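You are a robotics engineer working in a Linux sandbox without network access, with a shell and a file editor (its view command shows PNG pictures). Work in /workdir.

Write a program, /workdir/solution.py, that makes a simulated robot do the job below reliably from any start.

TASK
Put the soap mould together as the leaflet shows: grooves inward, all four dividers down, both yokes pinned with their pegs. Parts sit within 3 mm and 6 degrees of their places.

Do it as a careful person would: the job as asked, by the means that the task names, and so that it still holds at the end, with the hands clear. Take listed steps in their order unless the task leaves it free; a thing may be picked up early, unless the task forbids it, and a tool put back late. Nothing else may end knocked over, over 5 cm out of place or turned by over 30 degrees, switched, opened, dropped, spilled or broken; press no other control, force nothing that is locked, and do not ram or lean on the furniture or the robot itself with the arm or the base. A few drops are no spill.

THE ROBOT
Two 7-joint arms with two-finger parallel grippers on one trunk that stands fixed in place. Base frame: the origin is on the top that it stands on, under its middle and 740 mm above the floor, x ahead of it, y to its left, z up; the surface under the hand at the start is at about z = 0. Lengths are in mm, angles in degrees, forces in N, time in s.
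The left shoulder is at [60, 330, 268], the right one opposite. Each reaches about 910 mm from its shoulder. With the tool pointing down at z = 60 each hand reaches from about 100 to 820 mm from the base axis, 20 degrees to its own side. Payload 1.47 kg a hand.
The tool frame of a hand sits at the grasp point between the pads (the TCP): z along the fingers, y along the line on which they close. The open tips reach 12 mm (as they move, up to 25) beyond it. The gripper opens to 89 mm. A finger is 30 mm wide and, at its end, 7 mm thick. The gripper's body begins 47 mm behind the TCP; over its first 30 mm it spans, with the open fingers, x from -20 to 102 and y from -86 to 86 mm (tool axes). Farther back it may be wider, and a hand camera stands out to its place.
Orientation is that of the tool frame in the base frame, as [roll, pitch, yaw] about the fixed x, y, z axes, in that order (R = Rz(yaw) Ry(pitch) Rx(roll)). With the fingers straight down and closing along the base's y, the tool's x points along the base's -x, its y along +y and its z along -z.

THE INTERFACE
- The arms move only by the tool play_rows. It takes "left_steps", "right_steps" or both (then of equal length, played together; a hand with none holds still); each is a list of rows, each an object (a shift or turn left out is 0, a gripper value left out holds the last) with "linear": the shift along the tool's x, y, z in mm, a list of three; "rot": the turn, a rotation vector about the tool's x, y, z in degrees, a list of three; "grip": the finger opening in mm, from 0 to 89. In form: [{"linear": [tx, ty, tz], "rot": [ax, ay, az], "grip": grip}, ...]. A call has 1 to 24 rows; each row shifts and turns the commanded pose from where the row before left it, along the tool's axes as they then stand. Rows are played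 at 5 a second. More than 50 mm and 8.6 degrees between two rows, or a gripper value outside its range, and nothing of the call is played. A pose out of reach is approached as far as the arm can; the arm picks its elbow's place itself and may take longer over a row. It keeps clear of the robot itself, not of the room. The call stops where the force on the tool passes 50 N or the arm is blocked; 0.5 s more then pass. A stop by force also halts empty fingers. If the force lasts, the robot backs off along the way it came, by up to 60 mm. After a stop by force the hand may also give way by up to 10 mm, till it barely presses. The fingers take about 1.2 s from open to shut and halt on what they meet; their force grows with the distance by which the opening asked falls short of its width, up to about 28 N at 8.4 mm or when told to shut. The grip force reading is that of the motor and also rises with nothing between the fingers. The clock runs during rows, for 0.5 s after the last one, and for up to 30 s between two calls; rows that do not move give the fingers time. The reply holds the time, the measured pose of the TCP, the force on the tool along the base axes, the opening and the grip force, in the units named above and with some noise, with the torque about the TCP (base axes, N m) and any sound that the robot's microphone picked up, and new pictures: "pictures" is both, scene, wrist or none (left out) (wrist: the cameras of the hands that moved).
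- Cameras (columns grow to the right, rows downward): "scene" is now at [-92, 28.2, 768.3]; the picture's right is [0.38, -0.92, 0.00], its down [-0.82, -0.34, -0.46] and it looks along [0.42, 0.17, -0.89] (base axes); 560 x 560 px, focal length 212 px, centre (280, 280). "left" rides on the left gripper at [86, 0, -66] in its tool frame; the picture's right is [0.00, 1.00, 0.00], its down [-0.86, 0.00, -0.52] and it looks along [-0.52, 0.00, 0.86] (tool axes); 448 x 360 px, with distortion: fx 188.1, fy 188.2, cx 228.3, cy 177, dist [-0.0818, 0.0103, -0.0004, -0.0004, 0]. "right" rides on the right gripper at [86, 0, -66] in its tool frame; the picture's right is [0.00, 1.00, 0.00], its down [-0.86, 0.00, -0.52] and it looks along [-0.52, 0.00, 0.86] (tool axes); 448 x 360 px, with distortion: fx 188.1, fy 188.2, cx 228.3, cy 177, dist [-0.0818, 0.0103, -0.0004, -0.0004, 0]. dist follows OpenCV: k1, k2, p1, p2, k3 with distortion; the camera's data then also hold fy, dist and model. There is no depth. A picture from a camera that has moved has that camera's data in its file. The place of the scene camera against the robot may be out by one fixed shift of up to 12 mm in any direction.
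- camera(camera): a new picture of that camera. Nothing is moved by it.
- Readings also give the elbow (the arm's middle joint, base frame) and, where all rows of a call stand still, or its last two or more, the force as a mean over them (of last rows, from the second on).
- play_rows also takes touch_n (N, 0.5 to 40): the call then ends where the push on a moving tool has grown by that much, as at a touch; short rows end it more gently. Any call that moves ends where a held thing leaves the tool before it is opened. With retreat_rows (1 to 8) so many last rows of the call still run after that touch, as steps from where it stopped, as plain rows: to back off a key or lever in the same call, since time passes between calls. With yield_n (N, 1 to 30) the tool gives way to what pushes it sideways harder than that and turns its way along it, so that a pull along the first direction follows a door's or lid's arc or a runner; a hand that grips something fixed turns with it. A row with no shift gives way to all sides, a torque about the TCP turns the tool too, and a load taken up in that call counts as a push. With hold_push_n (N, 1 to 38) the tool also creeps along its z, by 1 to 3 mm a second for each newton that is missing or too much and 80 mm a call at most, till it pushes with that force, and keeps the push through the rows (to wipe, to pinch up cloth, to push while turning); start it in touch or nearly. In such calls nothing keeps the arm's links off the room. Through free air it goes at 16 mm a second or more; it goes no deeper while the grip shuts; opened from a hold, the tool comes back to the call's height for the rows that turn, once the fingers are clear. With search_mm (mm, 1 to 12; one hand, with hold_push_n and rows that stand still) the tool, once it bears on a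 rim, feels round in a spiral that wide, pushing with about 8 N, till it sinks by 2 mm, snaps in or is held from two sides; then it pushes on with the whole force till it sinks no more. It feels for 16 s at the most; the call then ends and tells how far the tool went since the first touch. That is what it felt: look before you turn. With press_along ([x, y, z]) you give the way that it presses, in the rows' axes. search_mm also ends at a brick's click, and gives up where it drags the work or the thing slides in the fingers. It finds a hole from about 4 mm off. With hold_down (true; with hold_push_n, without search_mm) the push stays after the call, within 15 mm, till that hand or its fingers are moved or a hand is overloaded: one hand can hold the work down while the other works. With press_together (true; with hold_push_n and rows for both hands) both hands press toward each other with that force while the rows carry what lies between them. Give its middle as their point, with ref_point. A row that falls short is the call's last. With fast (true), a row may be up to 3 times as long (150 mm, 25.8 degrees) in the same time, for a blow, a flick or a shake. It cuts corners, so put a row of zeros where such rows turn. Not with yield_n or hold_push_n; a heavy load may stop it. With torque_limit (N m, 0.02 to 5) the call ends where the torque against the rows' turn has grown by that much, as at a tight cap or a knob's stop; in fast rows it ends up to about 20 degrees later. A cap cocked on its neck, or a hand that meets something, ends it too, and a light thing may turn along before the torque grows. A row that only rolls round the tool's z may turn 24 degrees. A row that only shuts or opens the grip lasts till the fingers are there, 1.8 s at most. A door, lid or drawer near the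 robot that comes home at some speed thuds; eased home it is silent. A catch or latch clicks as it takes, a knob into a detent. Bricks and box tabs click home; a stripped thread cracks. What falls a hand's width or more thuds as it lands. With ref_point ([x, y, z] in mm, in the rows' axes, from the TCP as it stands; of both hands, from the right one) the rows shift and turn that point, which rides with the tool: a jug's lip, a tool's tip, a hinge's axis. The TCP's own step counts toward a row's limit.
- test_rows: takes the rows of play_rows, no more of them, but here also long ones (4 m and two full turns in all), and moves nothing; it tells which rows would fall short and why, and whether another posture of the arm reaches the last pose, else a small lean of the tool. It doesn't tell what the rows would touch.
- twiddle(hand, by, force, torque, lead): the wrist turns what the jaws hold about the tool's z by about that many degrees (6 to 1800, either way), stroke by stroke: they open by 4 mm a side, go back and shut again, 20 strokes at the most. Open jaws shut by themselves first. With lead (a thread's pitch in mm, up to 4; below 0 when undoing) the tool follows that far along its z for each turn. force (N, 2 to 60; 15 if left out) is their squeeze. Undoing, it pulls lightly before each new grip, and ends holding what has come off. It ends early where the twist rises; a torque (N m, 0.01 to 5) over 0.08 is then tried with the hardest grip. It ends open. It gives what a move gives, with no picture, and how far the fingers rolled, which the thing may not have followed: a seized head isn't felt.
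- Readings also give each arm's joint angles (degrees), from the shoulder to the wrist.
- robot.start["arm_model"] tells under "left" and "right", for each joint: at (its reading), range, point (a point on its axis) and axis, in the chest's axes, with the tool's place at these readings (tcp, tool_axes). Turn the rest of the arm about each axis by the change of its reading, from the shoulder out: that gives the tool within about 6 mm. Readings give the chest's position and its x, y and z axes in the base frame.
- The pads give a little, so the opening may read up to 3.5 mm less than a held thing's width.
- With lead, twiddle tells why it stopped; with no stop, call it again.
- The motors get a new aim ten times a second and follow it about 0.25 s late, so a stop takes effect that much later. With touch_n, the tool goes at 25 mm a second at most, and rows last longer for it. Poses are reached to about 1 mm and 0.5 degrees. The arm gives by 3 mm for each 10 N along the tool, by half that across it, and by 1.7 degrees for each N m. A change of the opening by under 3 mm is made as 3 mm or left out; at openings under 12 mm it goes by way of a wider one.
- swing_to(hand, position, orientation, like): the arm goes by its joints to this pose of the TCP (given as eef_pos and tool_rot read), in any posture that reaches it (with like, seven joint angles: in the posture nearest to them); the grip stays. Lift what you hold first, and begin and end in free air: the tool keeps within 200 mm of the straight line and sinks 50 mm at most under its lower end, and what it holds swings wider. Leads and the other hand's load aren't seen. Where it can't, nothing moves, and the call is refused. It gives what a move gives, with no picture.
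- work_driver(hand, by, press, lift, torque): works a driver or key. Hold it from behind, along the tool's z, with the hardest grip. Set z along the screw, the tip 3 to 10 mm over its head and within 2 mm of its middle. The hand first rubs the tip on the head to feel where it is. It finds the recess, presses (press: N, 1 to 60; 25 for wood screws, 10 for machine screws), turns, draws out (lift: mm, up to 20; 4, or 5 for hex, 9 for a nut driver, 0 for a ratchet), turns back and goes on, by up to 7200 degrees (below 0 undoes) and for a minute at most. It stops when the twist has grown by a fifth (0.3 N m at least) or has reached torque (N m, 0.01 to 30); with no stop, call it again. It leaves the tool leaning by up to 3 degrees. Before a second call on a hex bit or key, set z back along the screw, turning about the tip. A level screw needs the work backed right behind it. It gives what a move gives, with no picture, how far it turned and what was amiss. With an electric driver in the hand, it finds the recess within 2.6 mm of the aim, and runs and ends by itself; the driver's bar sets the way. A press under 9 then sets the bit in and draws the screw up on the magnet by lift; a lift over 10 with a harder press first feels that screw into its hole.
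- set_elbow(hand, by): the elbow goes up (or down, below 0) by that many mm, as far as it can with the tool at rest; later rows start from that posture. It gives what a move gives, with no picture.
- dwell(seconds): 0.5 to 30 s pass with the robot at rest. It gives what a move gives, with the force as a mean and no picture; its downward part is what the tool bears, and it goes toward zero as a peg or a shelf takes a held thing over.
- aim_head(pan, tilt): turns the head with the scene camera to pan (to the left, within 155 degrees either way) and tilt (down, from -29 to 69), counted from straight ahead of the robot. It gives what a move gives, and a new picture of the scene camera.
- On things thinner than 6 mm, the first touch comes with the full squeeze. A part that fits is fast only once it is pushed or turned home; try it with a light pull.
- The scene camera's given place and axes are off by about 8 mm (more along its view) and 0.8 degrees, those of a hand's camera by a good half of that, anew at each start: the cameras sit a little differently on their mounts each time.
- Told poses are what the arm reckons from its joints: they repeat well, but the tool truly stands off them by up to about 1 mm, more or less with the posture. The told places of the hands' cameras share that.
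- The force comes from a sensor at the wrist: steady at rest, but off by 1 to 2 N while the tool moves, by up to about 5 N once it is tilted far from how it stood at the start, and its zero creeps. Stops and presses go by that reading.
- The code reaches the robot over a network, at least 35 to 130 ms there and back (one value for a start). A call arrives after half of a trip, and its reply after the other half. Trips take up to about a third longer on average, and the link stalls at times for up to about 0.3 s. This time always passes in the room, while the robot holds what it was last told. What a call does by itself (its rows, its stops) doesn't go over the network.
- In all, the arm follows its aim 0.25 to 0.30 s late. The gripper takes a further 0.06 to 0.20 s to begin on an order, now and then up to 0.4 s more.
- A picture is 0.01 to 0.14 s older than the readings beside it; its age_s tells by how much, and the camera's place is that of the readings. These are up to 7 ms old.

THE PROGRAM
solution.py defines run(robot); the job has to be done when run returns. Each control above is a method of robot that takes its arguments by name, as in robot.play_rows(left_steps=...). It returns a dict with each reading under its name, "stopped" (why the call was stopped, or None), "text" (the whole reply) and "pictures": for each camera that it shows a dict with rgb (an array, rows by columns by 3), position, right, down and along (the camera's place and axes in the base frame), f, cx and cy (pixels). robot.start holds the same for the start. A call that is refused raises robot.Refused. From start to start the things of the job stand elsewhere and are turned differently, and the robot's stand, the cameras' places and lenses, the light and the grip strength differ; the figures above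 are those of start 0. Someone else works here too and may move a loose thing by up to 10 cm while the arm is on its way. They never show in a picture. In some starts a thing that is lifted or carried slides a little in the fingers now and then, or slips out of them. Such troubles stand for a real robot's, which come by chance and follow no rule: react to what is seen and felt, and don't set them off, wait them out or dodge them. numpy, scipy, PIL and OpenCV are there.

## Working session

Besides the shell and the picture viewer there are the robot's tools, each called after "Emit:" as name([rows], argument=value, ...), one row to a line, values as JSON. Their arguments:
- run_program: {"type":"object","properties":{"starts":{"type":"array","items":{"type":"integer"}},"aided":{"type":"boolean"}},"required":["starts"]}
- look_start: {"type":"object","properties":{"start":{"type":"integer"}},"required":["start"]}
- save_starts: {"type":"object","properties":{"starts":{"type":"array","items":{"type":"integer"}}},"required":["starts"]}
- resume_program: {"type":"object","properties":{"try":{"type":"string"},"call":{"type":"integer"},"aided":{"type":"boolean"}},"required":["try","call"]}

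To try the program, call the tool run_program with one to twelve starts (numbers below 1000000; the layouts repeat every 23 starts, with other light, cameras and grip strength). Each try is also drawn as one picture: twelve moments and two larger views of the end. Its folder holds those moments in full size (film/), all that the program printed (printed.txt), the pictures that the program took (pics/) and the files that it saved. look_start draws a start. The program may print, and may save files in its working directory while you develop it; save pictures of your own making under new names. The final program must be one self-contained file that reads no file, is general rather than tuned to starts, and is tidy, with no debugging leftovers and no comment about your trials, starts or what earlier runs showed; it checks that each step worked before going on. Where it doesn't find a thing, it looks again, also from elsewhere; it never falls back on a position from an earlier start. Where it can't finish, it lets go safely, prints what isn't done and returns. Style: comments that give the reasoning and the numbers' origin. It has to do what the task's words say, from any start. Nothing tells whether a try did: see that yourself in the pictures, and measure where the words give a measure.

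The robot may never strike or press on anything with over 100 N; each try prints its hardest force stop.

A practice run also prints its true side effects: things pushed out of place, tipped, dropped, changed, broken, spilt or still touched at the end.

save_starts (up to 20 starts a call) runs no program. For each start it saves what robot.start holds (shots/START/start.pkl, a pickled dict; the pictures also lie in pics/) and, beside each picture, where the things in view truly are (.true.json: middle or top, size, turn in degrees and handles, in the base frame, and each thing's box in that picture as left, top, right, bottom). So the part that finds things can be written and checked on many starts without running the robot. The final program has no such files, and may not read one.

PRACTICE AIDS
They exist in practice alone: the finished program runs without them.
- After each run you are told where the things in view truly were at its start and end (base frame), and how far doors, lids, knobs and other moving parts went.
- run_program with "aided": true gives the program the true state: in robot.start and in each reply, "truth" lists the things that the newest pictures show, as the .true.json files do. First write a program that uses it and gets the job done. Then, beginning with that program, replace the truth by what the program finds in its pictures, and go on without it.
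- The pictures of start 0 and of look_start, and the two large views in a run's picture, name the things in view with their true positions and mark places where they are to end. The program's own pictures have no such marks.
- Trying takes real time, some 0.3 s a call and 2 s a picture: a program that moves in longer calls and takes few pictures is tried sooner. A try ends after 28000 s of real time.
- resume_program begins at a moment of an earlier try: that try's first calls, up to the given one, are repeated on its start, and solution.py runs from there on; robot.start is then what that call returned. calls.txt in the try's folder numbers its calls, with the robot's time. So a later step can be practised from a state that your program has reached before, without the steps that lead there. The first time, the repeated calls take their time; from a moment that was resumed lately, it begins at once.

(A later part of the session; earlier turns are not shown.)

Emit:
run_program(starts=[401,402,403,404,405,406,407,408,409,410,411,412])

```text
start 401: the program ran to its end; ended at 861 s after 469 calls; force stops 0; side effects: none; picture: runs/057_start401/film.png
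truly, at the start (base frame, mm): mould base middle [275.0, -64.0, 10.0], turned -150.0 degrees; grooved side middle [235.0, 240.0, 33.0], turned 90.0 degrees; end block middle [493.0, 151.0, 28.0], turned -68.0 degrees; blue yoke middle [106.0, 104.0, 15.0], turned -92.0 degrees; locking peg middle [444.0, -331.0, 25.0], turned -132.0 degrees; grooved side middle [189.0, -350.0, 33.0], turned -106.0 degrees; end block middle [461.0, 341.0, 28.0], turned -9.0 degrees; blue yoke middle [387.0, 220.0, 15.0], turned -37.0 degrees; locking peg middle [392.0, -614.0, 25.0], turned 75.0 degrees; divider middle [350.0, -264.0, 42.0], turned -89.0 degrees; divider middle [351.0, -314.0, 42.0], turned -89.0 degrees; divider middle [352.0, -364.0, 42.0], turned -89.0 degrees; divider middle [353.0, -414.0, 42.0], turned -89.0 degrees; divider holder middle [352.0, -369.0, 9.0], turned -89.0 degrees; leaflet middle [625.0, -146.0, 133.0], turned -91.0 degrees
truly, at the end (base frame, mm): mould base middle [269.0, -65.0, 10.0], turned -151.0 degrees; grooved side middle [291.0, -105.0, 44.0], turned -151.0 degrees; end block middle [360.0, -14.0, 48.0], turned 29.0 degrees; blue yoke middle [178.0, -116.0, 76.0], turned -151.0 degrees; locking peg middle [178.0, -116.0, 86.0], turned 76.0 degrees; grooved side middle [247.0, -25.0, 44.0], turned 29.0 degrees; end block middle [178.0, -116.0, 48.0], turned 29.0 degrees; blue yoke middle [360.0, -14.0, 76.0], turned -151.0 degrees; locking peg middle [360.0, -13.0, 86.0], turned -76.0 degrees; divider middle [251.0, -74.0, 58.0], turned -151.0 degrees; divider middle [218.0, -93.0, 58.0], turned -151.0 degrees; divider middle [320.0, -36.0, 58.0], turned -151.0 degrees; divider middle [286.0, -56.0, 58.0], turned 29.0 degrees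; leaflet middle [625.0, -146.0, 133.0], turned -91.0 degrees; divider holder middle [352.0, -369.0, 9.0], turned -89.0 degrees
Trying again: the grooved side did not go down.
The mould is put together.

start 402: the program ran to its end; ended at 822 s after 435 calls; force stops 0; side effects: none; picture: runs/057_start402/film.png
truly, at the start (base frame, mm): mould base middle [353.0, 103.0, 10.0], turned 58.0 degrees; grooved side middle [222.0, 431.0, 33.0], turned 87.0 degrees; end block middle [163.0, 279.0, 28.0], turned -18.0 degrees; blue yoke middle [413.0, 355.0, 15.0], turned -65.0 degrees; locking peg middle [167.0, -273.0, 25.0], turned 55.0 degrees; grooved side middle [132.0, -108.0, 33.0], turned -82.0 degrees; end block middle [115.0, 107.0, 28.0], turned 71.0 degrees; blue yoke middle [333.0, 524.0, 15.0], turned -44.0 degrees; locking peg middle [444.0, -229.0, 25.0], turned -68.0 degrees; divider middle [350.0, -105.0, 42.0], turned -90.0 degrees; divider middle [350.0, -155.0, 42.0], turned -90.0 degrees; divider middle [350.0, -205.0, 42.0], turned -90.0 degrees; divider middle [350.0, -255.0, 42.0], turned -90.0 degrees; divider holder middle [350.0, -210.0, 9.0], turned -90.0 degrees; leaflet middle [642.0, 124.0, 133.0], turned -93.0 degrees
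truly, at the end (base frame, mm): mould base middle [351.0, 101.0, 10.0], turned 58.0 degrees; grooved side middle [389.0, 77.0, 44.0], turned -122.0 degrees; end block middle [296.0, 13.0, 48.0], turned 58.0 degrees; blue yoke middle [296.0, 13.0, 76.0], turned -122.0 degrees; locking peg middle [406.0, 189.0, 86.0], turned 173.0 degrees; grooved side middle [312.0, 125.0, 44.0], turned 58.0 degrees; end block middle [406.0, 189.0, 48.0], turned 58.0 degrees; blue yoke middle [406.0, 188.0, 76.0], turned -122.0 degrees; locking peg middle [296.0, 13.0, 86.0], turned 79.0 degrees; divider middle [361.0, 116.0, 58.0], turned -122.0 degrees; divider middle [320.0, 51.0, 58.0], turned -122.0 degrees; divider middle [382.0, 150.0, 58.0], turned -122.0 degrees; divider middle [340.0, 84.0, 58.0], turned -122.0 degrees; divider holder middle [350.0, -210.0, 9.0], turned -90.0 degrees; leaflet middle [642.0, 124.0, 133.0], turned -93.0 degrees
The mould is put together.

start 403: the program ran to its end; ended at 777 s after 412 calls; force stops 0; side effects: none; picture: runs/057_start403/film.png
truly, at the start (base frame, mm): mould base middle [291.0, 316.0, 10.0], turned 93.0 degrees; grooved side middle [235.0, 638.0, 33.0], turned 82.0 degrees; end block middle [355.0, 730.0, 28.0], turned 4.0 degrees; blue yoke middle [390.0, 609.0, 15.0], turned -98.0 degrees; locking peg middle [540.0, 73.0, 25.0], turned 166.0 degrees; grooved side middle [148.0, 93.0, 33.0], turned -75.0 degrees; blue yoke middle [414.0, 807.0, 15.0], turned -19.0 degrees; locking peg middle [201.0, -116.0, 25.0], turned 180.0 degrees; divider middle [316.0, 100.0, 42.0], turned -91.0 degrees; divider middle [316.0, 50.0, 42.0], turned -91.0 degrees; divider middle [315.0, 0.0, 42.0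], turned -91.0 degrees; divider middle [315.0, -50.0, 42.0], turned -91.0 degrees; divider holder middle [315.0, -5.0, 9.0], turned -91.0 degrees; leaflet middle [638.0, 320.0, 133.0], turned -85.0 degrees
truly, at the end (base frame, mm): mould base middle [294.0, 316.0, 10.0], turned 93.0 degrees; grooved side middle [340.0, 318.0, 44.0], turned -87.0 degrees; end block middle [299.0, 212.0, 48.0], turned -87.0 degrees; blue yoke middle [299.0, 212.0, 76.0], turned -87.0 degrees; locking peg middle [300.0, 212.0, 86.0], turned -59.0 degrees; grooved side middle [249.0, 313.0, 44.0], turned 93.0 degrees; end block middle [289.0, 420.0, 48.0], turned 93.0 degrees; blue yoke middle [288.0, 420.0, 76.0], turned -87.0 degrees; locking peg middle [289.0, 420.0, 86.0], turned 177.0 degrees; divider middle [296.0, 296.0, 58.0], turned -87.0 degrees; divider middle [291.0, 374.0, 58.0], turned -87.0 degrees; divider middle [294.0, 335.0, 58.0], turned -87.0 degrees; divider middle [297.0, 257.0, 58.0], turned -87.0 degrees; divider holder middle [315.0, -6.0, 9.0], turned -91.0 degrees; leaflet middle [638.0, 320.0, 133.0], turned -85.0 degrees
The mould is put together.

start 404: the program ran to its end; ended at 912 s after 480 calls; force stops 0; side effects: none; picture: runs/057_start404/film.png
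truly, at the start (base frame, mm): mould base middle [242.0, 173.0, 10.0], turned 176.0 degrees; grooved side middle [250.0, 569.0, 33.0], turned 91.0 degrees; blue yoke middle [422.0, 552.0, 15.0], turned -70.0 degrees; locking peg middle [318.0, 52.0, 25.0], turned -87.0 degrees; grooved side middle [121.0, -81.0, 33.0], turned -91.0 degrees; blue yoke middle [404.0, 362.0, 15.0], turned 138.0 degrees; locking peg middle [429.0, -68.0, 25.0], turned -53.0 degrees; divider middle [341.0, -6.0, 42.0], turned -89.0 degrees; divider middle [342.0, -56.0, 42.0], turned -89.0 degrees; divider middle [343.0, -106.0, 42.0], turned -89.0 degrees; divider middle [344.0, -156.0, 42.0], turned -89.0 degrees; leaflet middle [594.0, 117.0, 133.0], turned -90.0 degrees; divider holder middle [343.0, -111.0, 9.0], turned -89.0 degrees; soap pot middle [630.0, 690.0, 65.0], turned -82.0 degrees
truly, at the end (base frame, mm): mould base middle [239.0, 171.0, 10.0], turned 175.0 degrees; grooved side middle [235.0, 126.0, 44.0], turned 175.0 degrees; end block middle [343.0, 163.0, 48.0], turned -5.0 degrees; blue yoke middle [136.0, 180.0, 76.0], turned -5.0 degrees; locking peg middle [136.0, 179.0, 86.0], turned -4.0 degrees; grooved side middle [243.0, 216.0, 44.0], turned -5.0 degrees; end block middle [136.0, 179.0, 48.0], turned -5.0 degrees; blue yoke middle [344.0, 163.0, 76.0], turned -5.0 degrees; locking peg middle [344.0, 164.0, 86.0], turned -146.0 degrees; divider middle [220.0, 173.0, 58.0], turned 175.0 degrees; divider middle [181.0, 176.0, 58.0], turned 175.0 degrees; divider middle [298.0, 167.0, 58.0], turned -5.0 degrees; divider middle [259.0, 170.0, 58.0], turned -5.0 degrees; leaflet middle [594.0, 117.0, 133.0], turned -90.0 degrees; divider holder middle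 [343.0, -112.0, 9.0], turned -89.0 degrees
Trying again: the end block has slipped out of the fingers.
Trying again: the divider has slipped out of the fingers.
Trying again: the divider has slipped out of the fingers.
The mould is put together.

start 405: the program ran to its end; ended at 744 s after 403 calls; force stops 0; side effects: none; picture: runs/057_start405/film.png
truly, at the start (base frame, mm): mould base middle [221.0, 305.0, 10.0], turned 83.0 degrees; grooved side middle [143.0, 599.0, 33.0], turned 64.0 degrees; end block middle [348.0, 264.0, 28.0], turned -7.0 degrees; blue yoke middle [454.0, 468.0, 15.0], turned -180.0 degrees; locking peg middle [374.0, -122.0, 25.0], turned 112.0 degrees; grooved side middle [249.0, 9.0, 33.0], turned -63.0 degrees; end block middle [304.0, 645.0, 28.0], turned -12.0 degrees; blue yoke middle [408.0, 673.0, 15.0], turned 91.0 degrees; locking peg middle [252.0, -190.0, 25.0], turned -139.0 degrees; divider middle [398.0, 146.0, 42.0], turned -84.0 degrees; divider middle [403.0, 97.0, 42.0], turned -84.0 degrees; divider middle [409.0, 47.0, 42.0], turned -84.0 degrees; divider middle [414.0, -3.0, 42.0], turned -84.0 degrees; divider holder middle [409.0, 42.0, 9.0], turned -84.0 degrees; leaflet middle [610.0, 303.0, 133.0], turned -93.0 degrees
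truly, at the end (base frame, mm): mould base middle [223.0, 306.0, 10.0], turned 82.0 degrees; grooved side middle [177.0, 313.0, 44.0], turned 82.0 degrees; end block middle [209.0, 203.0, 48.0], turned -98.0 degrees; blue yoke middle [238.0, 410.0, 76.0], turned 82.0 degrees; locking peg middle [209.0, 203.0, 86.0], turned -151.0 degrees; grooved side middle [268.0, 300.0, 44.0], turned -98.0 degrees; end block middle [238.0, 410.0, 48.0], turned -98.0 degrees; blue yoke middle [209.0, 203.0, 76.0], turned -98.0 degrees; locking peg middle [238.0, 410.0, 86.0], turned 151.0 degrees; divider middle [224.0, 325.0, 58.0], turned -98.0 degrees; divider middle [214.0, 248.0, 58.0], turned 82.0 degrees; divider middle [230.0, 364.0, 58.0], turned 82.0 degrees; divider middle [219.0, 287.0, 58.0], turned 82.0 degrees; divider holder middle [409.0, 42.0, 9.0], turned -84.0 degrees; leaflet middle [610.0, 303.0, 133.0], turned -93.0 degrees
The mould is put together.

start 406: the program ran to its end; ended at 806 s after 439 calls; force stops 0; side effects: none; picture: runs/057_start406/film.png
truly, at the start (base frame, mm): mould base middle [279.0, 116.0, 10.0], turned -93.0 degrees; grooved side middle [205.0, 435.0, 33.0], turned 92.0 degrees; end block middle [114.0, 107.0, 28.0], turned -122.0 degrees; blue yoke middle [467.0, 212.0, 15.0], turned 176.0 degrees; locking peg middle [213.0, -97.0, 25.0], turned -109.0 degrees; grooved side middle [258.0, -257.0, 33.0], turned -99.0 degrees; end block middle [278.0, 376.0, 28.0], turned 62.0 degrees; blue yoke middle [437.0, 427.0, 15.0], turned -35.0 degrees; locking peg middle [124.0, -118.0, 25.0], turned 23.0 degrees; divider middle [378.0, -123.0, 42.0], turned -89.0 degrees; divider middle [379.0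, -173.0, 42.0], turned -89.0 degrees; divider middle [380.0, -223.0, 42.0], turned -89.0 degrees; divider middle [381.0, -273.0, 42.0], turned -89.0 degrees; divider holder middle [380.0, -228.0, 9.0], turned -89.0 degrees; leaflet middle [611.0, 209.0, 133.0], turned -92.0 degrees
truly, at the end (base frame, mm): mould base middle [279.0, 117.0, 10.0], turned -94.0 degrees; grooved side middle [233.0, 120.0, 44.0], turned 86.0 degrees; end block middle [285.0, 222.0, 48.0], turned -94.0 degrees; blue yoke middle [285.0, 222.0, 76.0], turned -94.0 degrees; locking peg middle [272.0, 13.0, 86.0], turned -37.0 degrees; grooved side middle [324.0, 114.0, 44.0], turned -94.0 degrees; end block middle [272.0, 14.0, 48.0], turned 86.0 degrees; blue yoke middle [272.0, 13.0, 76.0], turned 86.0 degrees; locking peg middle [285.0, 222.0, 86.0], turned 2.0 degrees; divider middle [278.0, 98.0, 58.0], turned -94.0 degrees; divider middle [283.0, 176.0, 58.0], turned -94.0 degrees; divider middle [275.0, 59.0, 58.0], turned -94.0 degrees; divider middle [281.0, 137.0, 58.0], turned 86.0 degrees; leaflet middle [611.0, 209.0, 133.0], turned -92.0 degrees; divider holder middle [380.0, -229.0, 9.0], turned -89.0 degrees
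Trying again: the yoke does not show where it was.
The mould is put together.

start 407: the program ran to its end; ended at 984 s after 518 calls; force stops 0; side effects: none; picture: runs/057_start407/film.png
truly, at the start (base frame, mm): mould base middle [296.0, 276.0, 10.0], turned 160.0 degrees; grooved side middle [234.0, 663.0, 33.0], turned 83.0 degrees; end block middle [309.0, 458.0, 28.0], turned 142.0 degrees; blue yoke middle [403.0, 811.0, 15.0], turned -43.0 degrees; locking peg middle [79.0, 97.0, 25.0], turned 127.0 degrees; grooved side middle [222.0, 6.0, 33.0], turned -87.0 degrees; end block middle [332.0, 610.0, 28.0], turned 149.0 degrees; locking peg middle [508.0, 102.0, 25.0], turned 32.0 degrees; divider middle [351.0, 66.0, 42.0], turned -97.0 degrees; divider middle [345.0, 16.0, 42.0], turned -97.0 degrees; divider middle [339.0, -33.0, 42.0], turned -97.0 degrees; divider middle [333.0, -83.0, 42.0], turned -97.0 degrees; divider holder middle [338.0, -38.0, 9.0], turned -97.0 degrees; leaflet middle [611.0, 347.0, 133.0], turned -90.0 degrees
truly, at the end (base frame, mm): mould base middle [302.0, 272.0, 10.0], turned 160.0 degrees; grooved side middle [287.0, 229.0, 44.0], turned 160.0 degrees; end block middle [400.0, 237.0, 48.0], turned 160.0 degrees; blue yoke middle [401.0, 236.0, 76.0], turned -20.0 degrees; locking peg middle [205.0, 308.0, 86.0], turned -176.0 degrees; grooved side middle [318.0, 315.0, 44.0], turned -20.0 degrees; end block middle [204.0, 308.0, 48.0], turned -20.0 degrees; blue yoke middle [205.0, 308.0, 76.0], turned 160.0 degrees; locking peg middle [400.0, 237.0, 86.0], turned -118.0 degrees; divider middle [321.0, 265.0, 58.0], turned -20.0 degrees; divider middle [357.0, 252.0, 58.0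], turned -20.0 degrees; divider middle [284.0, 279.0, 58.0], turned 160.0 degrees; divider middle [248.0, 291.0, 58.0], turned 160.0 degrees; divider holder middle [338.0, -38.0, 9.0], turned -97.0 degrees; leaflet middle [611.0, 347.0, 133.0], turned -90.0 degrees
Trying again: the grooved side has slipped out of the fingers.
Trying again: the end block has slipped out of the fingers.
Trying again: the yoke does not show where it was.
The mould is put together.

start 408: the program ran to its end; ended at 782 s after 419 calls; force stops 0; side effects: none; picture: runs/057_start408/film.png
truly, at the start (base frame, mm): mould base middle [248.0, -118.0, 10.0], turned 1.0 degrees; grooved side middle [163.0, 149.0, 33.0], turned 91.0 degrees; end block middle [303.0, -329.0, 28.0], turned -66.0 degrees; blue yoke middle [332.0, 60.0, 15.0], turned 164.0 degrees; locking peg middle [351.0, -713.0, 25.0], turned -171.0 degrees; grooved side middle [202.0, -416.0, 33.0], turned -98.0 degrees; end block middle [233.0, 88.0, 28.0], turned 171.0 degrees; blue yoke middle [337.0, 213.0, 15.0], turned 117.0 degrees; divider middle [326.0, -407.0, 42.0], turned -89.0 degrees; divider middle [326.0, -457.0, 42.0], turned -89.0 degrees; divider middle [327.0, -507.0, 42.0], turned -89.0 degrees; divider middle [328.0, -557.0, 42.0], turned -89.0 degrees; leaflet middle [622.0, -311.0, 133.0], turned -89.0 degrees; soap pot middle [630.0, 290.0, 65.0], turned -82.0 degrees; divider holder middle [327.0, -512.0, 9.0], turned -89.0 degrees
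truly, at the end (base frame, mm): mould base middle [256.0, -118.0, 10.0], turned 1.0 degrees; grooved side middle [258.0, -163.0, 44.0], turned -179.0 degrees; end block middle [152.0, -120.0, 48.0], turned 1.0 degrees; blue yoke middle [361.0, -115.0, 76.0], turned 1.0 degrees; locking peg middle [361.0, -115.0, 86.0], turned 12.0 degrees; grooved side middle [255.0, -72.0, 44.0], turned 1.0 degrees; end block middle [360.0, -115.0, 48.0], turned -178.0 degrees; blue yoke middle [152.0, -120.0, 76.0], turned -179.0 degrees; locking peg middle [153.0, -120.0, 86.0], turned 80.0 degrees; divider middle [198.0, -120.0, 58.0], turned 1.0 degrees; divider middle [315.0, -116.0, 58.0], turned 1.0 degrees; divider middle [237.0, -119.0, 58.0], turned 1.0 degrees; divider middle [276.0, -118.0, 58.0], turned 1.0 degrees; leaflet middle [622.0, -311.0, 133.0], turned -89.0 degrees; divider holder middle [327.0, -512.0, 9.0], turned -89.0 degrees
The mould is put together.

start 409: the program ran to its end; ended at 786 s after 435 calls; force stops 0; side effects: none; picture: runs/057_start409/film.png
truly, at the start (base frame, mm): mould base middle [236.0, 213.0, 10.0], turned -103.0 degrees; grooved side middle [250.0, 565.0, 33.0], turned 88.0 degrees; end block middle [455.0, 240.0, 28.0], turned -175.0 degrees; blue yoke middle [341.0, 606.0, 15.0], turned -128.0 degrees; locking peg middle [457.0, -175.0, 25.0], turned 31.0 degrees; grooved side middle [174.0, -123.0, 33.0], turned -67.0 degrees; end block middle [374.0, 448.0, 28.0], turned 164.0 degrees; locking peg middle [462.0, 16.0, 25.0], turned -12.0 degrees; divider middle [367.0, -3.0, 42.0], turned -96.0 degrees; divider middle [362.0, -53.0, 42.0], turned -96.0 degrees; divider middle [356.0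, -103.0, 42.0], turned -96.0 degrees; divider middle [351.0, -153.0, 42.0], turned -96.0 degrees; leaflet middle [627.0, 276.0, 133.0], turned -85.0 degrees; divider holder middle [356.0, -108.0, 9.0], turned -96.0 degrees; soap pot middle [630.0, 690.0, 65.0], turned -82.0 degrees
truly, at the end (base frame, mm): mould base middle [239.0, 212.0, 10.0], turned -104.0 degrees; grooved side middle [284.0, 201.0, 44.0], turned -104.0 degrees; end block middle [215.0, 111.0, 48.0], turned -104.0 degrees; blue yoke middle [215.0, 111.0, 76.0], turned -104.0 degrees; locking peg middle [266.0, 313.0, 86.0], turned 17.0 degrees; grooved side middle [195.0, 223.0, 44.0], turned 76.0 degrees; end block middle [265.0, 313.0, 48.0], turned -104.0 degrees; blue yoke middle [265.0, 313.0, 76.0], turned -104.0 degrees; locking peg middle [215.0, 111.0, 86.0], turned 140.0 degrees; divider middle [235.0, 193.0, 58.0], turned -104.0 degrees; divider middle [225.0, 156.0, 58.0], turned -104.0 degrees; divider middle [253.0, 269.0, 58.0], turned -104.0 degrees; divider middle [244.0, 231.0, 58.0], turned -104.0 degrees; divider holder middle [356.0, -108.0, 9.0], turned -96.0 degrees
Trying again: the end block has slipped out of the fingers.
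The mould is put together.

start 410: the program ran to its end; ended at 820 s after 449 calls; force stops 0; side effects: none; picture: runs/057_start410/film.png
truly, at the start (base frame, mm): mould base middle [171.0, -99.0, 10.0], turned 105.0 degrees; grooved side middle [298.0, 202.0, 33.0], turned 66.0 degrees; end block middle [48.0, 138.0, 28.0], turned -178.0 degrees; blue yoke middle [410.0, -27.0, 15.0], turned -83.0 degrees; locking peg middle [418.0, -540.0, 25.0], turned -80.0 degrees; grooved side middle [194.0, -426.0, 33.0], turned -109.0 degrees; end block middle [419.0, 127.0, 28.0], turned 179.0 degrees; blue yoke middle [380.0, 405.0, 15.0], turned -126.0 degrees; locking peg middle [329.0, -512.0, 25.0], turned -96.0 degrees; divider middle [363.0, -198.0, 42.0], turned -86.0 degrees; divider middle [366.0, -248.0, 42.0], turned -86.0 degrees; divider middle [369.0, -298.0, 42.0], turned -86.0 degrees; divider middle [372.0, -348.0, 42.0], turned -86.0 degrees; leaflet middle [609.0, -139.0, 133.0], turned -93.0 degrees; divider holder middle [370.0, -303.0, 9.0], turned -86.0 degrees
truly, at the end (base frame, mm): mould base middle [171.0, -96.0, 10.0], turned 104.0 degrees; grooved side middle [127.0, -107.0, 44.0], turned 105.0 degrees; end block middle [198.0, -197.0, 48.0], turned 105.0 degrees; blue yoke middle [198.0, -197.0, 76.0], turned -75.0 degrees; locking peg middle [198.0, -197.0, 86.0], turned -40.0 degrees; grooved side middle [215.0, -84.0, 44.0], turned -75.0 degrees; end block middle [144.0, 4.0, 48.0], turned -76.0 degrees; blue yoke middle [145.0, 4.0, 76.0], turned -75.0 degrees; locking peg middle [144.0, 4.0, 86.0], turned -83.0 degrees; divider middle [166.0, -77.0, 58.0], turned -76.0 degrees; divider middle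 [176.0, -115.0, 58.0], turned 105.0 degrees; divider middle [186.0, -153.0, 58.0], turned -75.0 degrees; divider middle [156.0, -39.0, 58.0], turned -76.0 degrees; soap pot middle [630.0, 390.0, 65.0], turned -82.0 degrees; divider holder middle [370.0, -303.0, 9.0], turned -86.0 degrees
Trying again: the mould does not show where it was.
The mould is put together.

start 411: the program ran to its end; ended at 1088 s after 519 calls; force stops 0; side effects: none; picture: runs/057_start411/film.png
truly, at the start (base frame, mm): mould base middle [337.0, 6.0, 10.0], turned -117.0 degrees; grooved side middle [236.0, 367.0, 33.0], turned 86.0 degrees; end block middle [337.0, 314.0, 28.0], turned -94.0 degrees; blue yoke middle [99.0, 147.0, 15.0], turned -147.0 degrees; locking peg middle [161.0, -343.0, 9.0], turned 94.0 degrees; grooved side middle [231.0, -360.0, 33.0], turned -98.0 degrees; end block middle [320.0, 231.0, 28.0], turned 89.0 degrees; blue yoke middle [360.0, 426.0, 15.0], turned 88.0 degrees; locking peg middle [416.0, -432.0, 25.0], turned -103.0 degrees; divider middle [338.0, -202.0, 42.0], turned -88.0 degrees; divider middle [339.0, -252.0, 42.0], turned -88.0 degrees; divider middle [341.0, -302.0, 42.0], turned -88.0 degrees; divider middle [343.0, -352.0, 42.0], turned -88.0 degrees; leaflet middle [601.0, 90.0, 133.0], turned -87.0 degrees; divider holder middle [341.0, -307.0, 9.0], turned -88.0 degrees
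truly, at the end (base frame, mm): mould base middle [337.0, 7.0, 10.0], turned -117.0 degrees; grooved side middle [378.0, -14.0, 44.0], turned -117.0 degrees; end block middle [291.0, -87.0, 48.0], turned -117.0 degrees; blue yoke middle [291.0, -86.0, 76.0], turned -117.0 degrees; locking peg middle [291.0, -86.0, 86.0], turned 101.0 degrees; grooved side middle [297.0, 27.0, 44.0], turned 63.0 degrees; end block middle [384.0, 99.0, 48.0], turned -117.0 degrees; blue yoke middle [384.0, 99.0, 76.0], turned 63.0 degrees; locking peg middle [384.0, 100.0, 86.0], turned 65.0 degrees; divider middle [347.0, 24.0, 58.0], turned -117.0 degrees; divider middle [311.0, -46.0, 58.0], turned -117.0 degrees; divider middle [329.0, -10.0, 58.0], turned 63.0 degrees; divider middle [364.0, 59.0, 58.0], turned 63.0 degrees; divider holder middle [341.0, -307.0, 9.0], turned -88.0 degrees; leaflet middle [601.0, 90.0, 133.0], turned -87.0 degrees
Trying again: the grooved side does not show where it was.
Trying again: the fingers did not get hold of the peg.
Trying again: the fingers did not get hold of the peg.
The mould is put together.

start 412: the program ran to its end; ended at 1024 s after 501 calls; force stops 0; side effects: none; picture: runs/057_start412/film.png
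truly, at the start (base frame, mm): mould base middle [243.0, 233.0, 10.0], turned -81.0 degrees; grooved side middle [234.0, 588.0, 33.0], turned 90.0 degrees; end block middle [387.0, 268.0, 28.0], turned 38.0 degrees; blue yoke middle [287.0, 623.0, 15.0], turned -11.0 degrees; locking peg middle [413.0, -53.0, 25.0], turned -77.0 degrees; grooved side middle [116.0, -72.0, 33.0], turned -108.0 degrees; end block middle [457.0, 379.0, 28.0], turned -20.0 degrees; blue yoke middle [410.0, 524.0, 15.0], turned -49.0 degrees; locking peg middle [513.0, -192.0, 25.0], turned 41.0 degrees; divider middle [334.0, 10.0, 42.0], turned -96.0 degrees; divider middle [329.0, -40.0, 42.0], turned -96.0 degrees; divider middle [324.0, -90.0, 42.0], turned -96.0 degrees; divider middle [318.0, -139.0, 42.0], turned -96.0 degrees; leaflet middle [625.0, 193.0, 133.0], turned -84.0 degrees; divider holder middle [323.0, -95.0, 9.0], turned -96.0 degrees; soap pot middle [630.0, 690.0, 65.0], turned -82.0 degrees
truly, at the end (base frame, mm): mould base middle [246.0, 232.0, 10.0], turned -82.0 degrees; grooved side middle [291.0, 238.0, 44.0], turned -82.0 degrees; end block middle [232.0, 335.0, 48.0], turned 98.0 degrees; blue yoke middle [261.0, 128.0, 76.0], turned 98.0 degrees; locking peg middle [232.0, 335.0, 86.0], turned 111.0 degrees; grooved side middle [201.0, 225.0, 44.0], turned 98.0 degrees; end block middle [261.0, 129.0, 48.0], turned 98.0 degrees; blue yoke middle [232.0, 334.0, 76.0], turned -82.0 degrees; locking peg middle [261.0, 129.0, 86.0], turned 106.0 degrees; divider middle [237.0, 289.0, 58.0], turned -82.0 degrees; divider middle [244.0, 251.0, 58.0], turned -82.0 degrees; divider middle [249.0, 213.0, 58.0], turned -82.0 degrees; divider middle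 [255.0, 174.0, 58.0], turned 98.0 degrees; divider holder middle [323.0, -95.0, 9.0], turned -96.0 degrees; leaflet middle [625.0, 193.0, 133.0], turned -84.0 degrees
Trying again: the grooved side did not go down.
Trying again: the yoke has slipped out of the fingers.
The mould is put together.
```

```bash
cd /workdir; cat dev/verify.py; head -c 700 dev/ends1.txt; echo; grep -n "log(\|DBG\|pickle" solution.py; ls runs/057_start404; cat runs/057_start404/printed.txt
```

```text
import sys, numpy as np
# per line: start | base x y yaw | kind x y z yaw ; ...
Z=dict(s=44,e=48,d=58,y=76,p=86)
PL=dict(s=[(0,45.5),(0,-45.5)],e=[(104.2,0),(-104.2,0)],y=[(104.2,0),(-104.2,0)],p=[(104.2,0),(-104.2,0)],d=[(x,0) for x in(-58.5,-19.5,19.5,58.5)])
w=lambda a,p:(a+p/2)%p-p/2
for line in open(sys.argv[1]):
    if not line.strip(): continue
    s,b,rest=line.split('|'); bx,by,ba=map(float,b.split()); c,n=np.cos(np.radians(ba)),np.sin(np.radians(ba))
    used=set(); D=A=0; inward=True
    for it in rest.split(';'):
        k,x,y,z,a=it.split(); x,y,z,a=map(float,(x,y,z,a))
        u,v=c*(x-bx)+n*(y-by),-n*(x-bx)+c*(y-by)
        d=[np.linalg.norm([u-p[0],v-p[1],z-Z[k]]) for p in PL[k]]; i=int(np.argmin(d)); used.add((k,i)); D=max(D,d[i])
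        if k=='s': e=abs(w(a-ba-(0 if v>0 else 180),360)); inward&=e<6; A=max(A,e)
        elif k!='p': A=max(A,abs(w(a-ba,180)))
    print(s,'places filled',len(used),'of 12, worst %.1f mm, %.0f deg,'%(D,A),'grooves inward' if inward else 'WRONG', 'OK' if len(used)==12 and D<=3 and A<=6 and inward else 'FAIL')
100|310 116 1|s 309 162 44 1;e 414 118 48 -179;y 414 118 76 -179;p 414 118 86 0;s 311 70 44 -179;e 206 114 48 -179;y 206 114 76 3;p 206 114 86 0;d 291 116 58 1;d 369 117 58 1;d 252 115 58 2;d 330 116 58 1
101|305 -107 -154|s 285 -66 44 26;e 398 -61 48 -154;y 210 -151 76 26;p 398 -61 86 0;s 325 -148 44 -154;e 211 -152 48 26;y 398 -61 76 -154;p 210 -151 86 0;d 287 -116 58 26;d 253 -132 58 26;d 358 -82 58 26;d 322 -98 58 26
102|268 -67 -151|s 290 -106 44 -150;e 358 -15 48 30;y 178 -119 76 -151;p 178 -119 86 0;s 245 -27 44 30;e 178 -119 48 30;y 358 -15 76 -151;p 358 -14 86 0;d 251 -77 58 30;d 217 -96 58 30;d 319 -39 58 30;d 285 -58 58 30
103|353 102 58|s 391 77 44 -122;e 297 14 48 58;y 408 191 7
353:        log = np.log(cv2.GaussianBlur(self.rgb, (0, 0), 1.0) + 3)
672:    inner, outer = (sample(np.log(grey + 5), views[0].pixels(side - shifts[:, None])) for side in q)
837:        level = cv2.GaussianBlur(np.log(view.rgb + 25), (0, 0), 0.9)
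940:        profile = np.log(sample(cv2.GaussianBlur(view.rgb, (0, 0), 0.6), uv) + 10)
calls.txt
film
film.png
pics
printed.txt
solution.py
Trying again: the end block has slipped out of the fingers.
Trying again: the divider has slipped out of the fingers.
Trying again: the divider has slipped out of the fingers.
The mould is put together.
```

```bash
cd /workdir; cat > dev/ends3.txt <<'E'
400|302 -109 -154|s 282 -68 44 26;e 396 -63 48 -154;y 208 -154 76 26;p 396 -62 86 0;s 322 -150 44 -154;e 209 -154 48 26;y 396 -63 76 -154;p 209 -154 86 0;d 285 -118 58 26;d 250 -135 58 26;d 355 -84 58 -154;d 320 -100 58 26
401|269 -65 -151|s 291 -105 44 -151;e 360 -14 48 29;y 178 -116 76 -151;p 178 -116 86 0;s 247 -25 44 29;e 178 -116 48 29;y 360 -14 76 -151;p 360 -13 86 0;d 251 -74 58 -151;d 218 -93 58 -151;d 320 -36 58 -151;d 286 -56 58 29
402|351 101 58|s 389 77 44 -122;e 296 13 48 58;y 296 13 76 -122;p 406 189 86 0;s 312 125 44 58;e 406 189 48 58;y 406 188 76 -122;p 296 13 86 0;d 361 116 58 -122;d 320 51 58 -122;d 382 150 58 -122;d 340 84 58 -122
403|294 316 93|s 340 318 44 -87;e 299 212 48 -87;y 299 212 76 -87;p 300 212 86 0;s 249 313 44 93;e 289 420 48 93;y 288 420 76 -87;p 289 420 86 0;d 296 296 58 -87;d 291 374 58 -87;d 294 335 58 -87;d 297 257 58 -87
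404|239 171 175|s 235 126 44 175;e 343 163 48 -5;y 136 180 76 -5;p 136 179 86 0;s 243 216 44 -5;e 136 179 48 -5;y 344 163 76 -5;p 344 164 86 0;d 220 173 58 175;d 181 176 58 175;d 298 167 58 -5;d 259 170 58 -5
405|223 306 82|s 177 313 44 82;e 209 203 48 -98;y 238 410 76 82;p 209 203 86 0;s 268 300 44 -98;e 238 410 48 -98;y 209 203 76 -98;p 238 410 86 0;d 224 325 58 -98;d 214 248 58 82;d 230 364 58 82;d 219 287 58 82
406|279 117 -94|s 233 120 44 86;e 285 222 48 -94;y 285 222 76 -94;p 272 13 86 0;s 324 114 44 -94;e 272 14 48 86;y 272 13 76 86;p 285 222 86 0;d 278 98 58 -94;d 283 176 58 -94;d 275 59 58 -94;d 281 137 58 86
407|302 272 160|s 287 229 44 160;e 400 237 48 160;y 401 236 76 -20;p 205 308 86 0;s 318 315 44 -20;e 204 308 48 -20;y 205 308 76 160;p 400 237 86 0;d 321 265 58 -20;d 357 252 58 -20;d 284 279 58 160;d 248 291 58 160
408|256 -118 1|s 258 -163 44 -179;e 152 -120 48 1;y 361 -115 76 1;p 361 -115 86 0;s 255 -72 44 1;e 360 -115 48 -178;y 152 -120 76 -179;p 153 -120 86 0;d 198 -120 58 1;d 315 -116 58 1;d 237 -119 58 1;d 276 -118 58 1
409|239 212 -104|s 284 201 44 -104;e 215 111 48 -104;y 215 111 76 -104;p 266 313 86 0;s 195 223 44 76;e 265 313 48 -104;y 265 313 76 -104;p 215 111 86 0;d 235 193 58 -104;d 225 156 58 -104;d 253 269 58 -104;d 244 231 58 -104
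410|171 -96 104|s 127 -107 44 105;e 198 -197 48 105;y 198 -197 76 -75;p 198 -197 86 0;s 215 -84 44 -75;e 144 4 48 -76;y 145 4 76 -75;p 144 4 86 0;d 166 -77 58 -76;d 176 -115 58 105;d 186 -153 58 -75;d 156 -39 58 -76
411|337 7 -117|s 378 -14 44 -117;e 291 -87 48 -117;y 291 -86 76 -117;p 291 -86 86 0;s 297 27 44 63;e 384 99 48 -117;y 384 99 76 63;p 384 100 86 0;d 347 24 58 -117;d 311 -46 58 -117;d 329 -10 58 63;d 364 59 58 63
412|246 232 -82|s 291 238 44 -82;e 232 335 48 98;y 261 128 76 98;p 232 335 86 0;s 201 225 44 98;e 261 129 48 98;y 232 334 76 -82;p 261 129 86 0;d 237 289 58 -82;d 244 251 58 -82;d 249 213 58 -82;d 255 174 58 98
E
python dev/verify.py dev/ends3.txt; cmp solution.py runs/057_start412/solution.py && echo same; cat src/10_geometry.py src/15_consts.py | head -70; grep -n -i "start [0-9]\|run 0\|trial\|debug\|truth\|open(\|TODO" solution.py
```

```text
400 places filled 12 of 12, worst 1.4 mm, 0 deg, grooves inward OK
401 places filled 12 of 12, worst 1.5 mm, 0 deg, grooves inward OK
402 places filled 12 of 12, worst 1.6 mm, 0 deg, grooves inward OK
403 places filled 12 of 12, worst 1.1 mm, 0 deg, grooves inward OK
404 places filled 12 of 12, worst 2.4 mm, 0 deg, grooves inward OK
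405 places filled 12 of 12, worst 1.7 mm, 0 deg, grooves inward OK
406 places filled 12 of 12, worst 1.6 mm, 0 deg, grooves inward OK
407 places filled 12 of 12, worst 1.4 mm, 0 deg, grooves inward OK
408 places filled 12 of 12, worst 1.4 mm, 1 deg, grooves inward OK
409 places filled 12 of 12, worst 1.8 mm, 0 deg, grooves inward OK
410 places filled 12 of 12, worst 2.1 mm, 1 deg, grooves inward OK
411 places filled 12 of 12, worst 1.7 mm, 0 deg, grooves inward OK
412 places filled 12 of 12, worst 1.3 mm, 0 deg, grooves inward OK
same
"""Put the soap mould together: two sides, two end blocks, four dividers, two yokes, two pegs.

The hand cameras survey the table, and models of the parts are fitted to the pictures' edges. Then
one deed after another is planned from how things stand: take a part, put it in, or, where that
can't be done directly, set it down or pass it to the other hand first. Each deed checks its outcome
by sight and touch. What has slipped, fallen or been moved is looked for again from several sides.
"""
import bisect
import collections
import contextlib
import functools
import itertools

import cv2
import numpy as np
from scipy import ndimage
from scipy.spatial.distance import cdist
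from scipy.spatial.transform import Rotation

# ---------------------------------------------------------------- poses
# A pose is a 4 x 4 matrix. Lengths are in mm, angles in degrees, forces in N.


def pose(at=(0, 0, 0), turn=(0, 0, 0)):
    """The pose at a point, turned by a rotation vector."""
    T = np.eye(4)
    T[:3, :3] = cv2.Rodrigues(np.radians(turn))[0]
    T[:3, 3] = at
    return T


def shift(x=0.0, y=0.0, z=0.0):
    return pose((x, y, z))


def spin(x=0.0, y=0.0, z=0.0):
    return pose(turn=(x, y, z))


def frame(at, y, up):
    """The pose at a point with this y axis, and its z axis as near to `up` as can be."""
    x = np.cross(y, up)
    T = pose(at)
    T[:3, :3] = np.transpose([v / norm(v) for v in (x, y, np.cross(x, y))])
    return T


def inv(T):
    out = np.eye(4)
    out[:3, :3] = T[:3, :3].T
    out[:3, 3] = -T[:3, :3].T @ T[:3, 3]
    return out


def apply(T, points):
    return np.asarray(points, float) @ T[:3, :3].T + T[:3, 3]


def turn_of(R):
    return np.degrees(Rotation.from_matrix(R[:3, :3]).as_rotvec())


def offset(T, T0):
    """Shift and turn that lead from T0 to T, in the axes that both are given in."""
    return np.r_[T[:3, 3] - T0[:3, 3], turn_of(T[:3, :3] @ T0[:3, :3].T)]


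def moved(T, step):
    """T shifted and turned about its own origin: the reverse of offset."""
    out = pose(T[:3, 3] + step[:3], step[3:])
```

View /workdir/runs/057_start404/film.png

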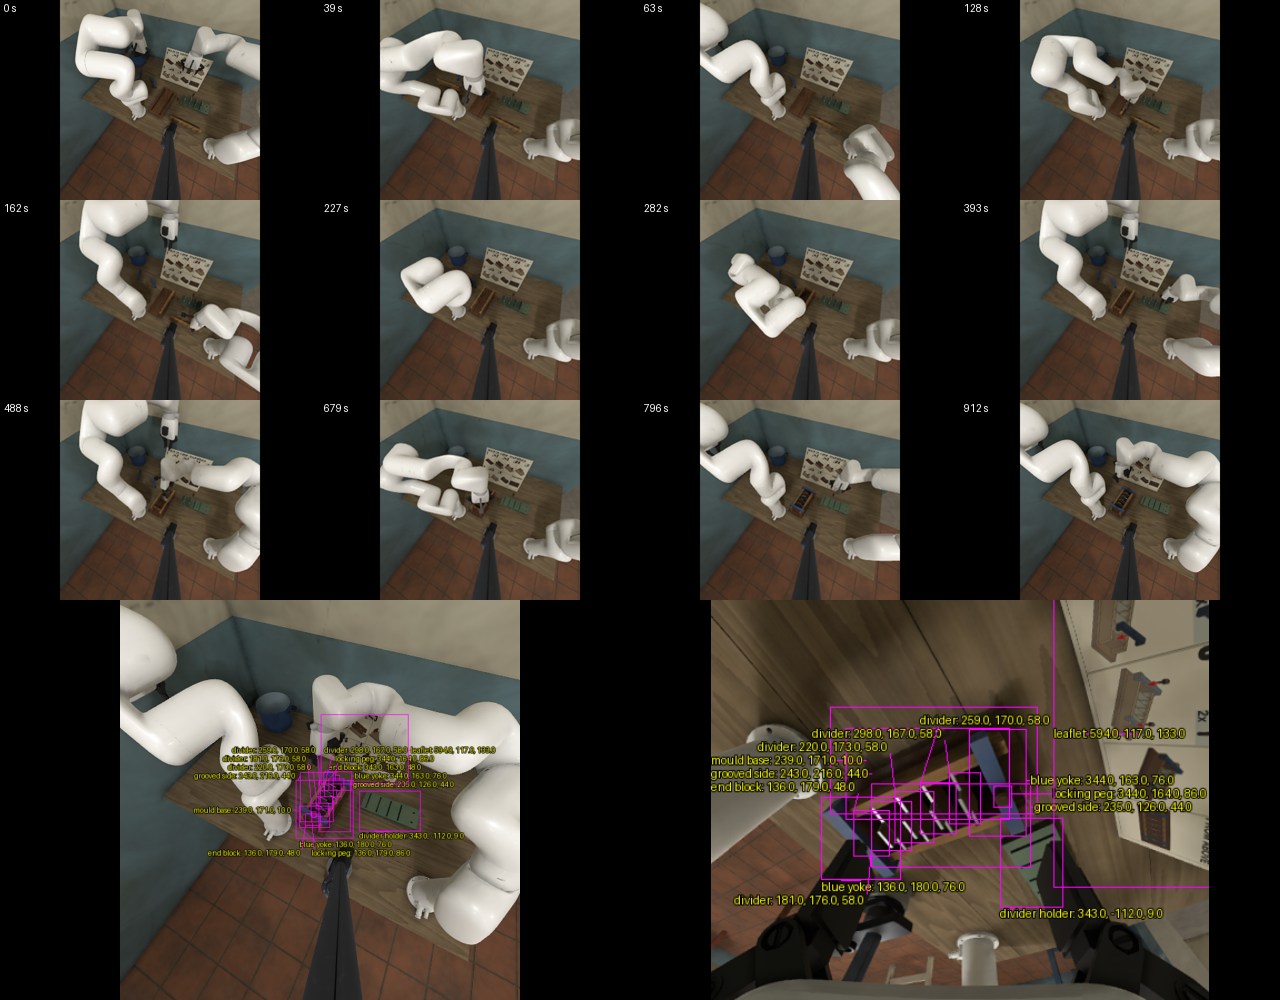

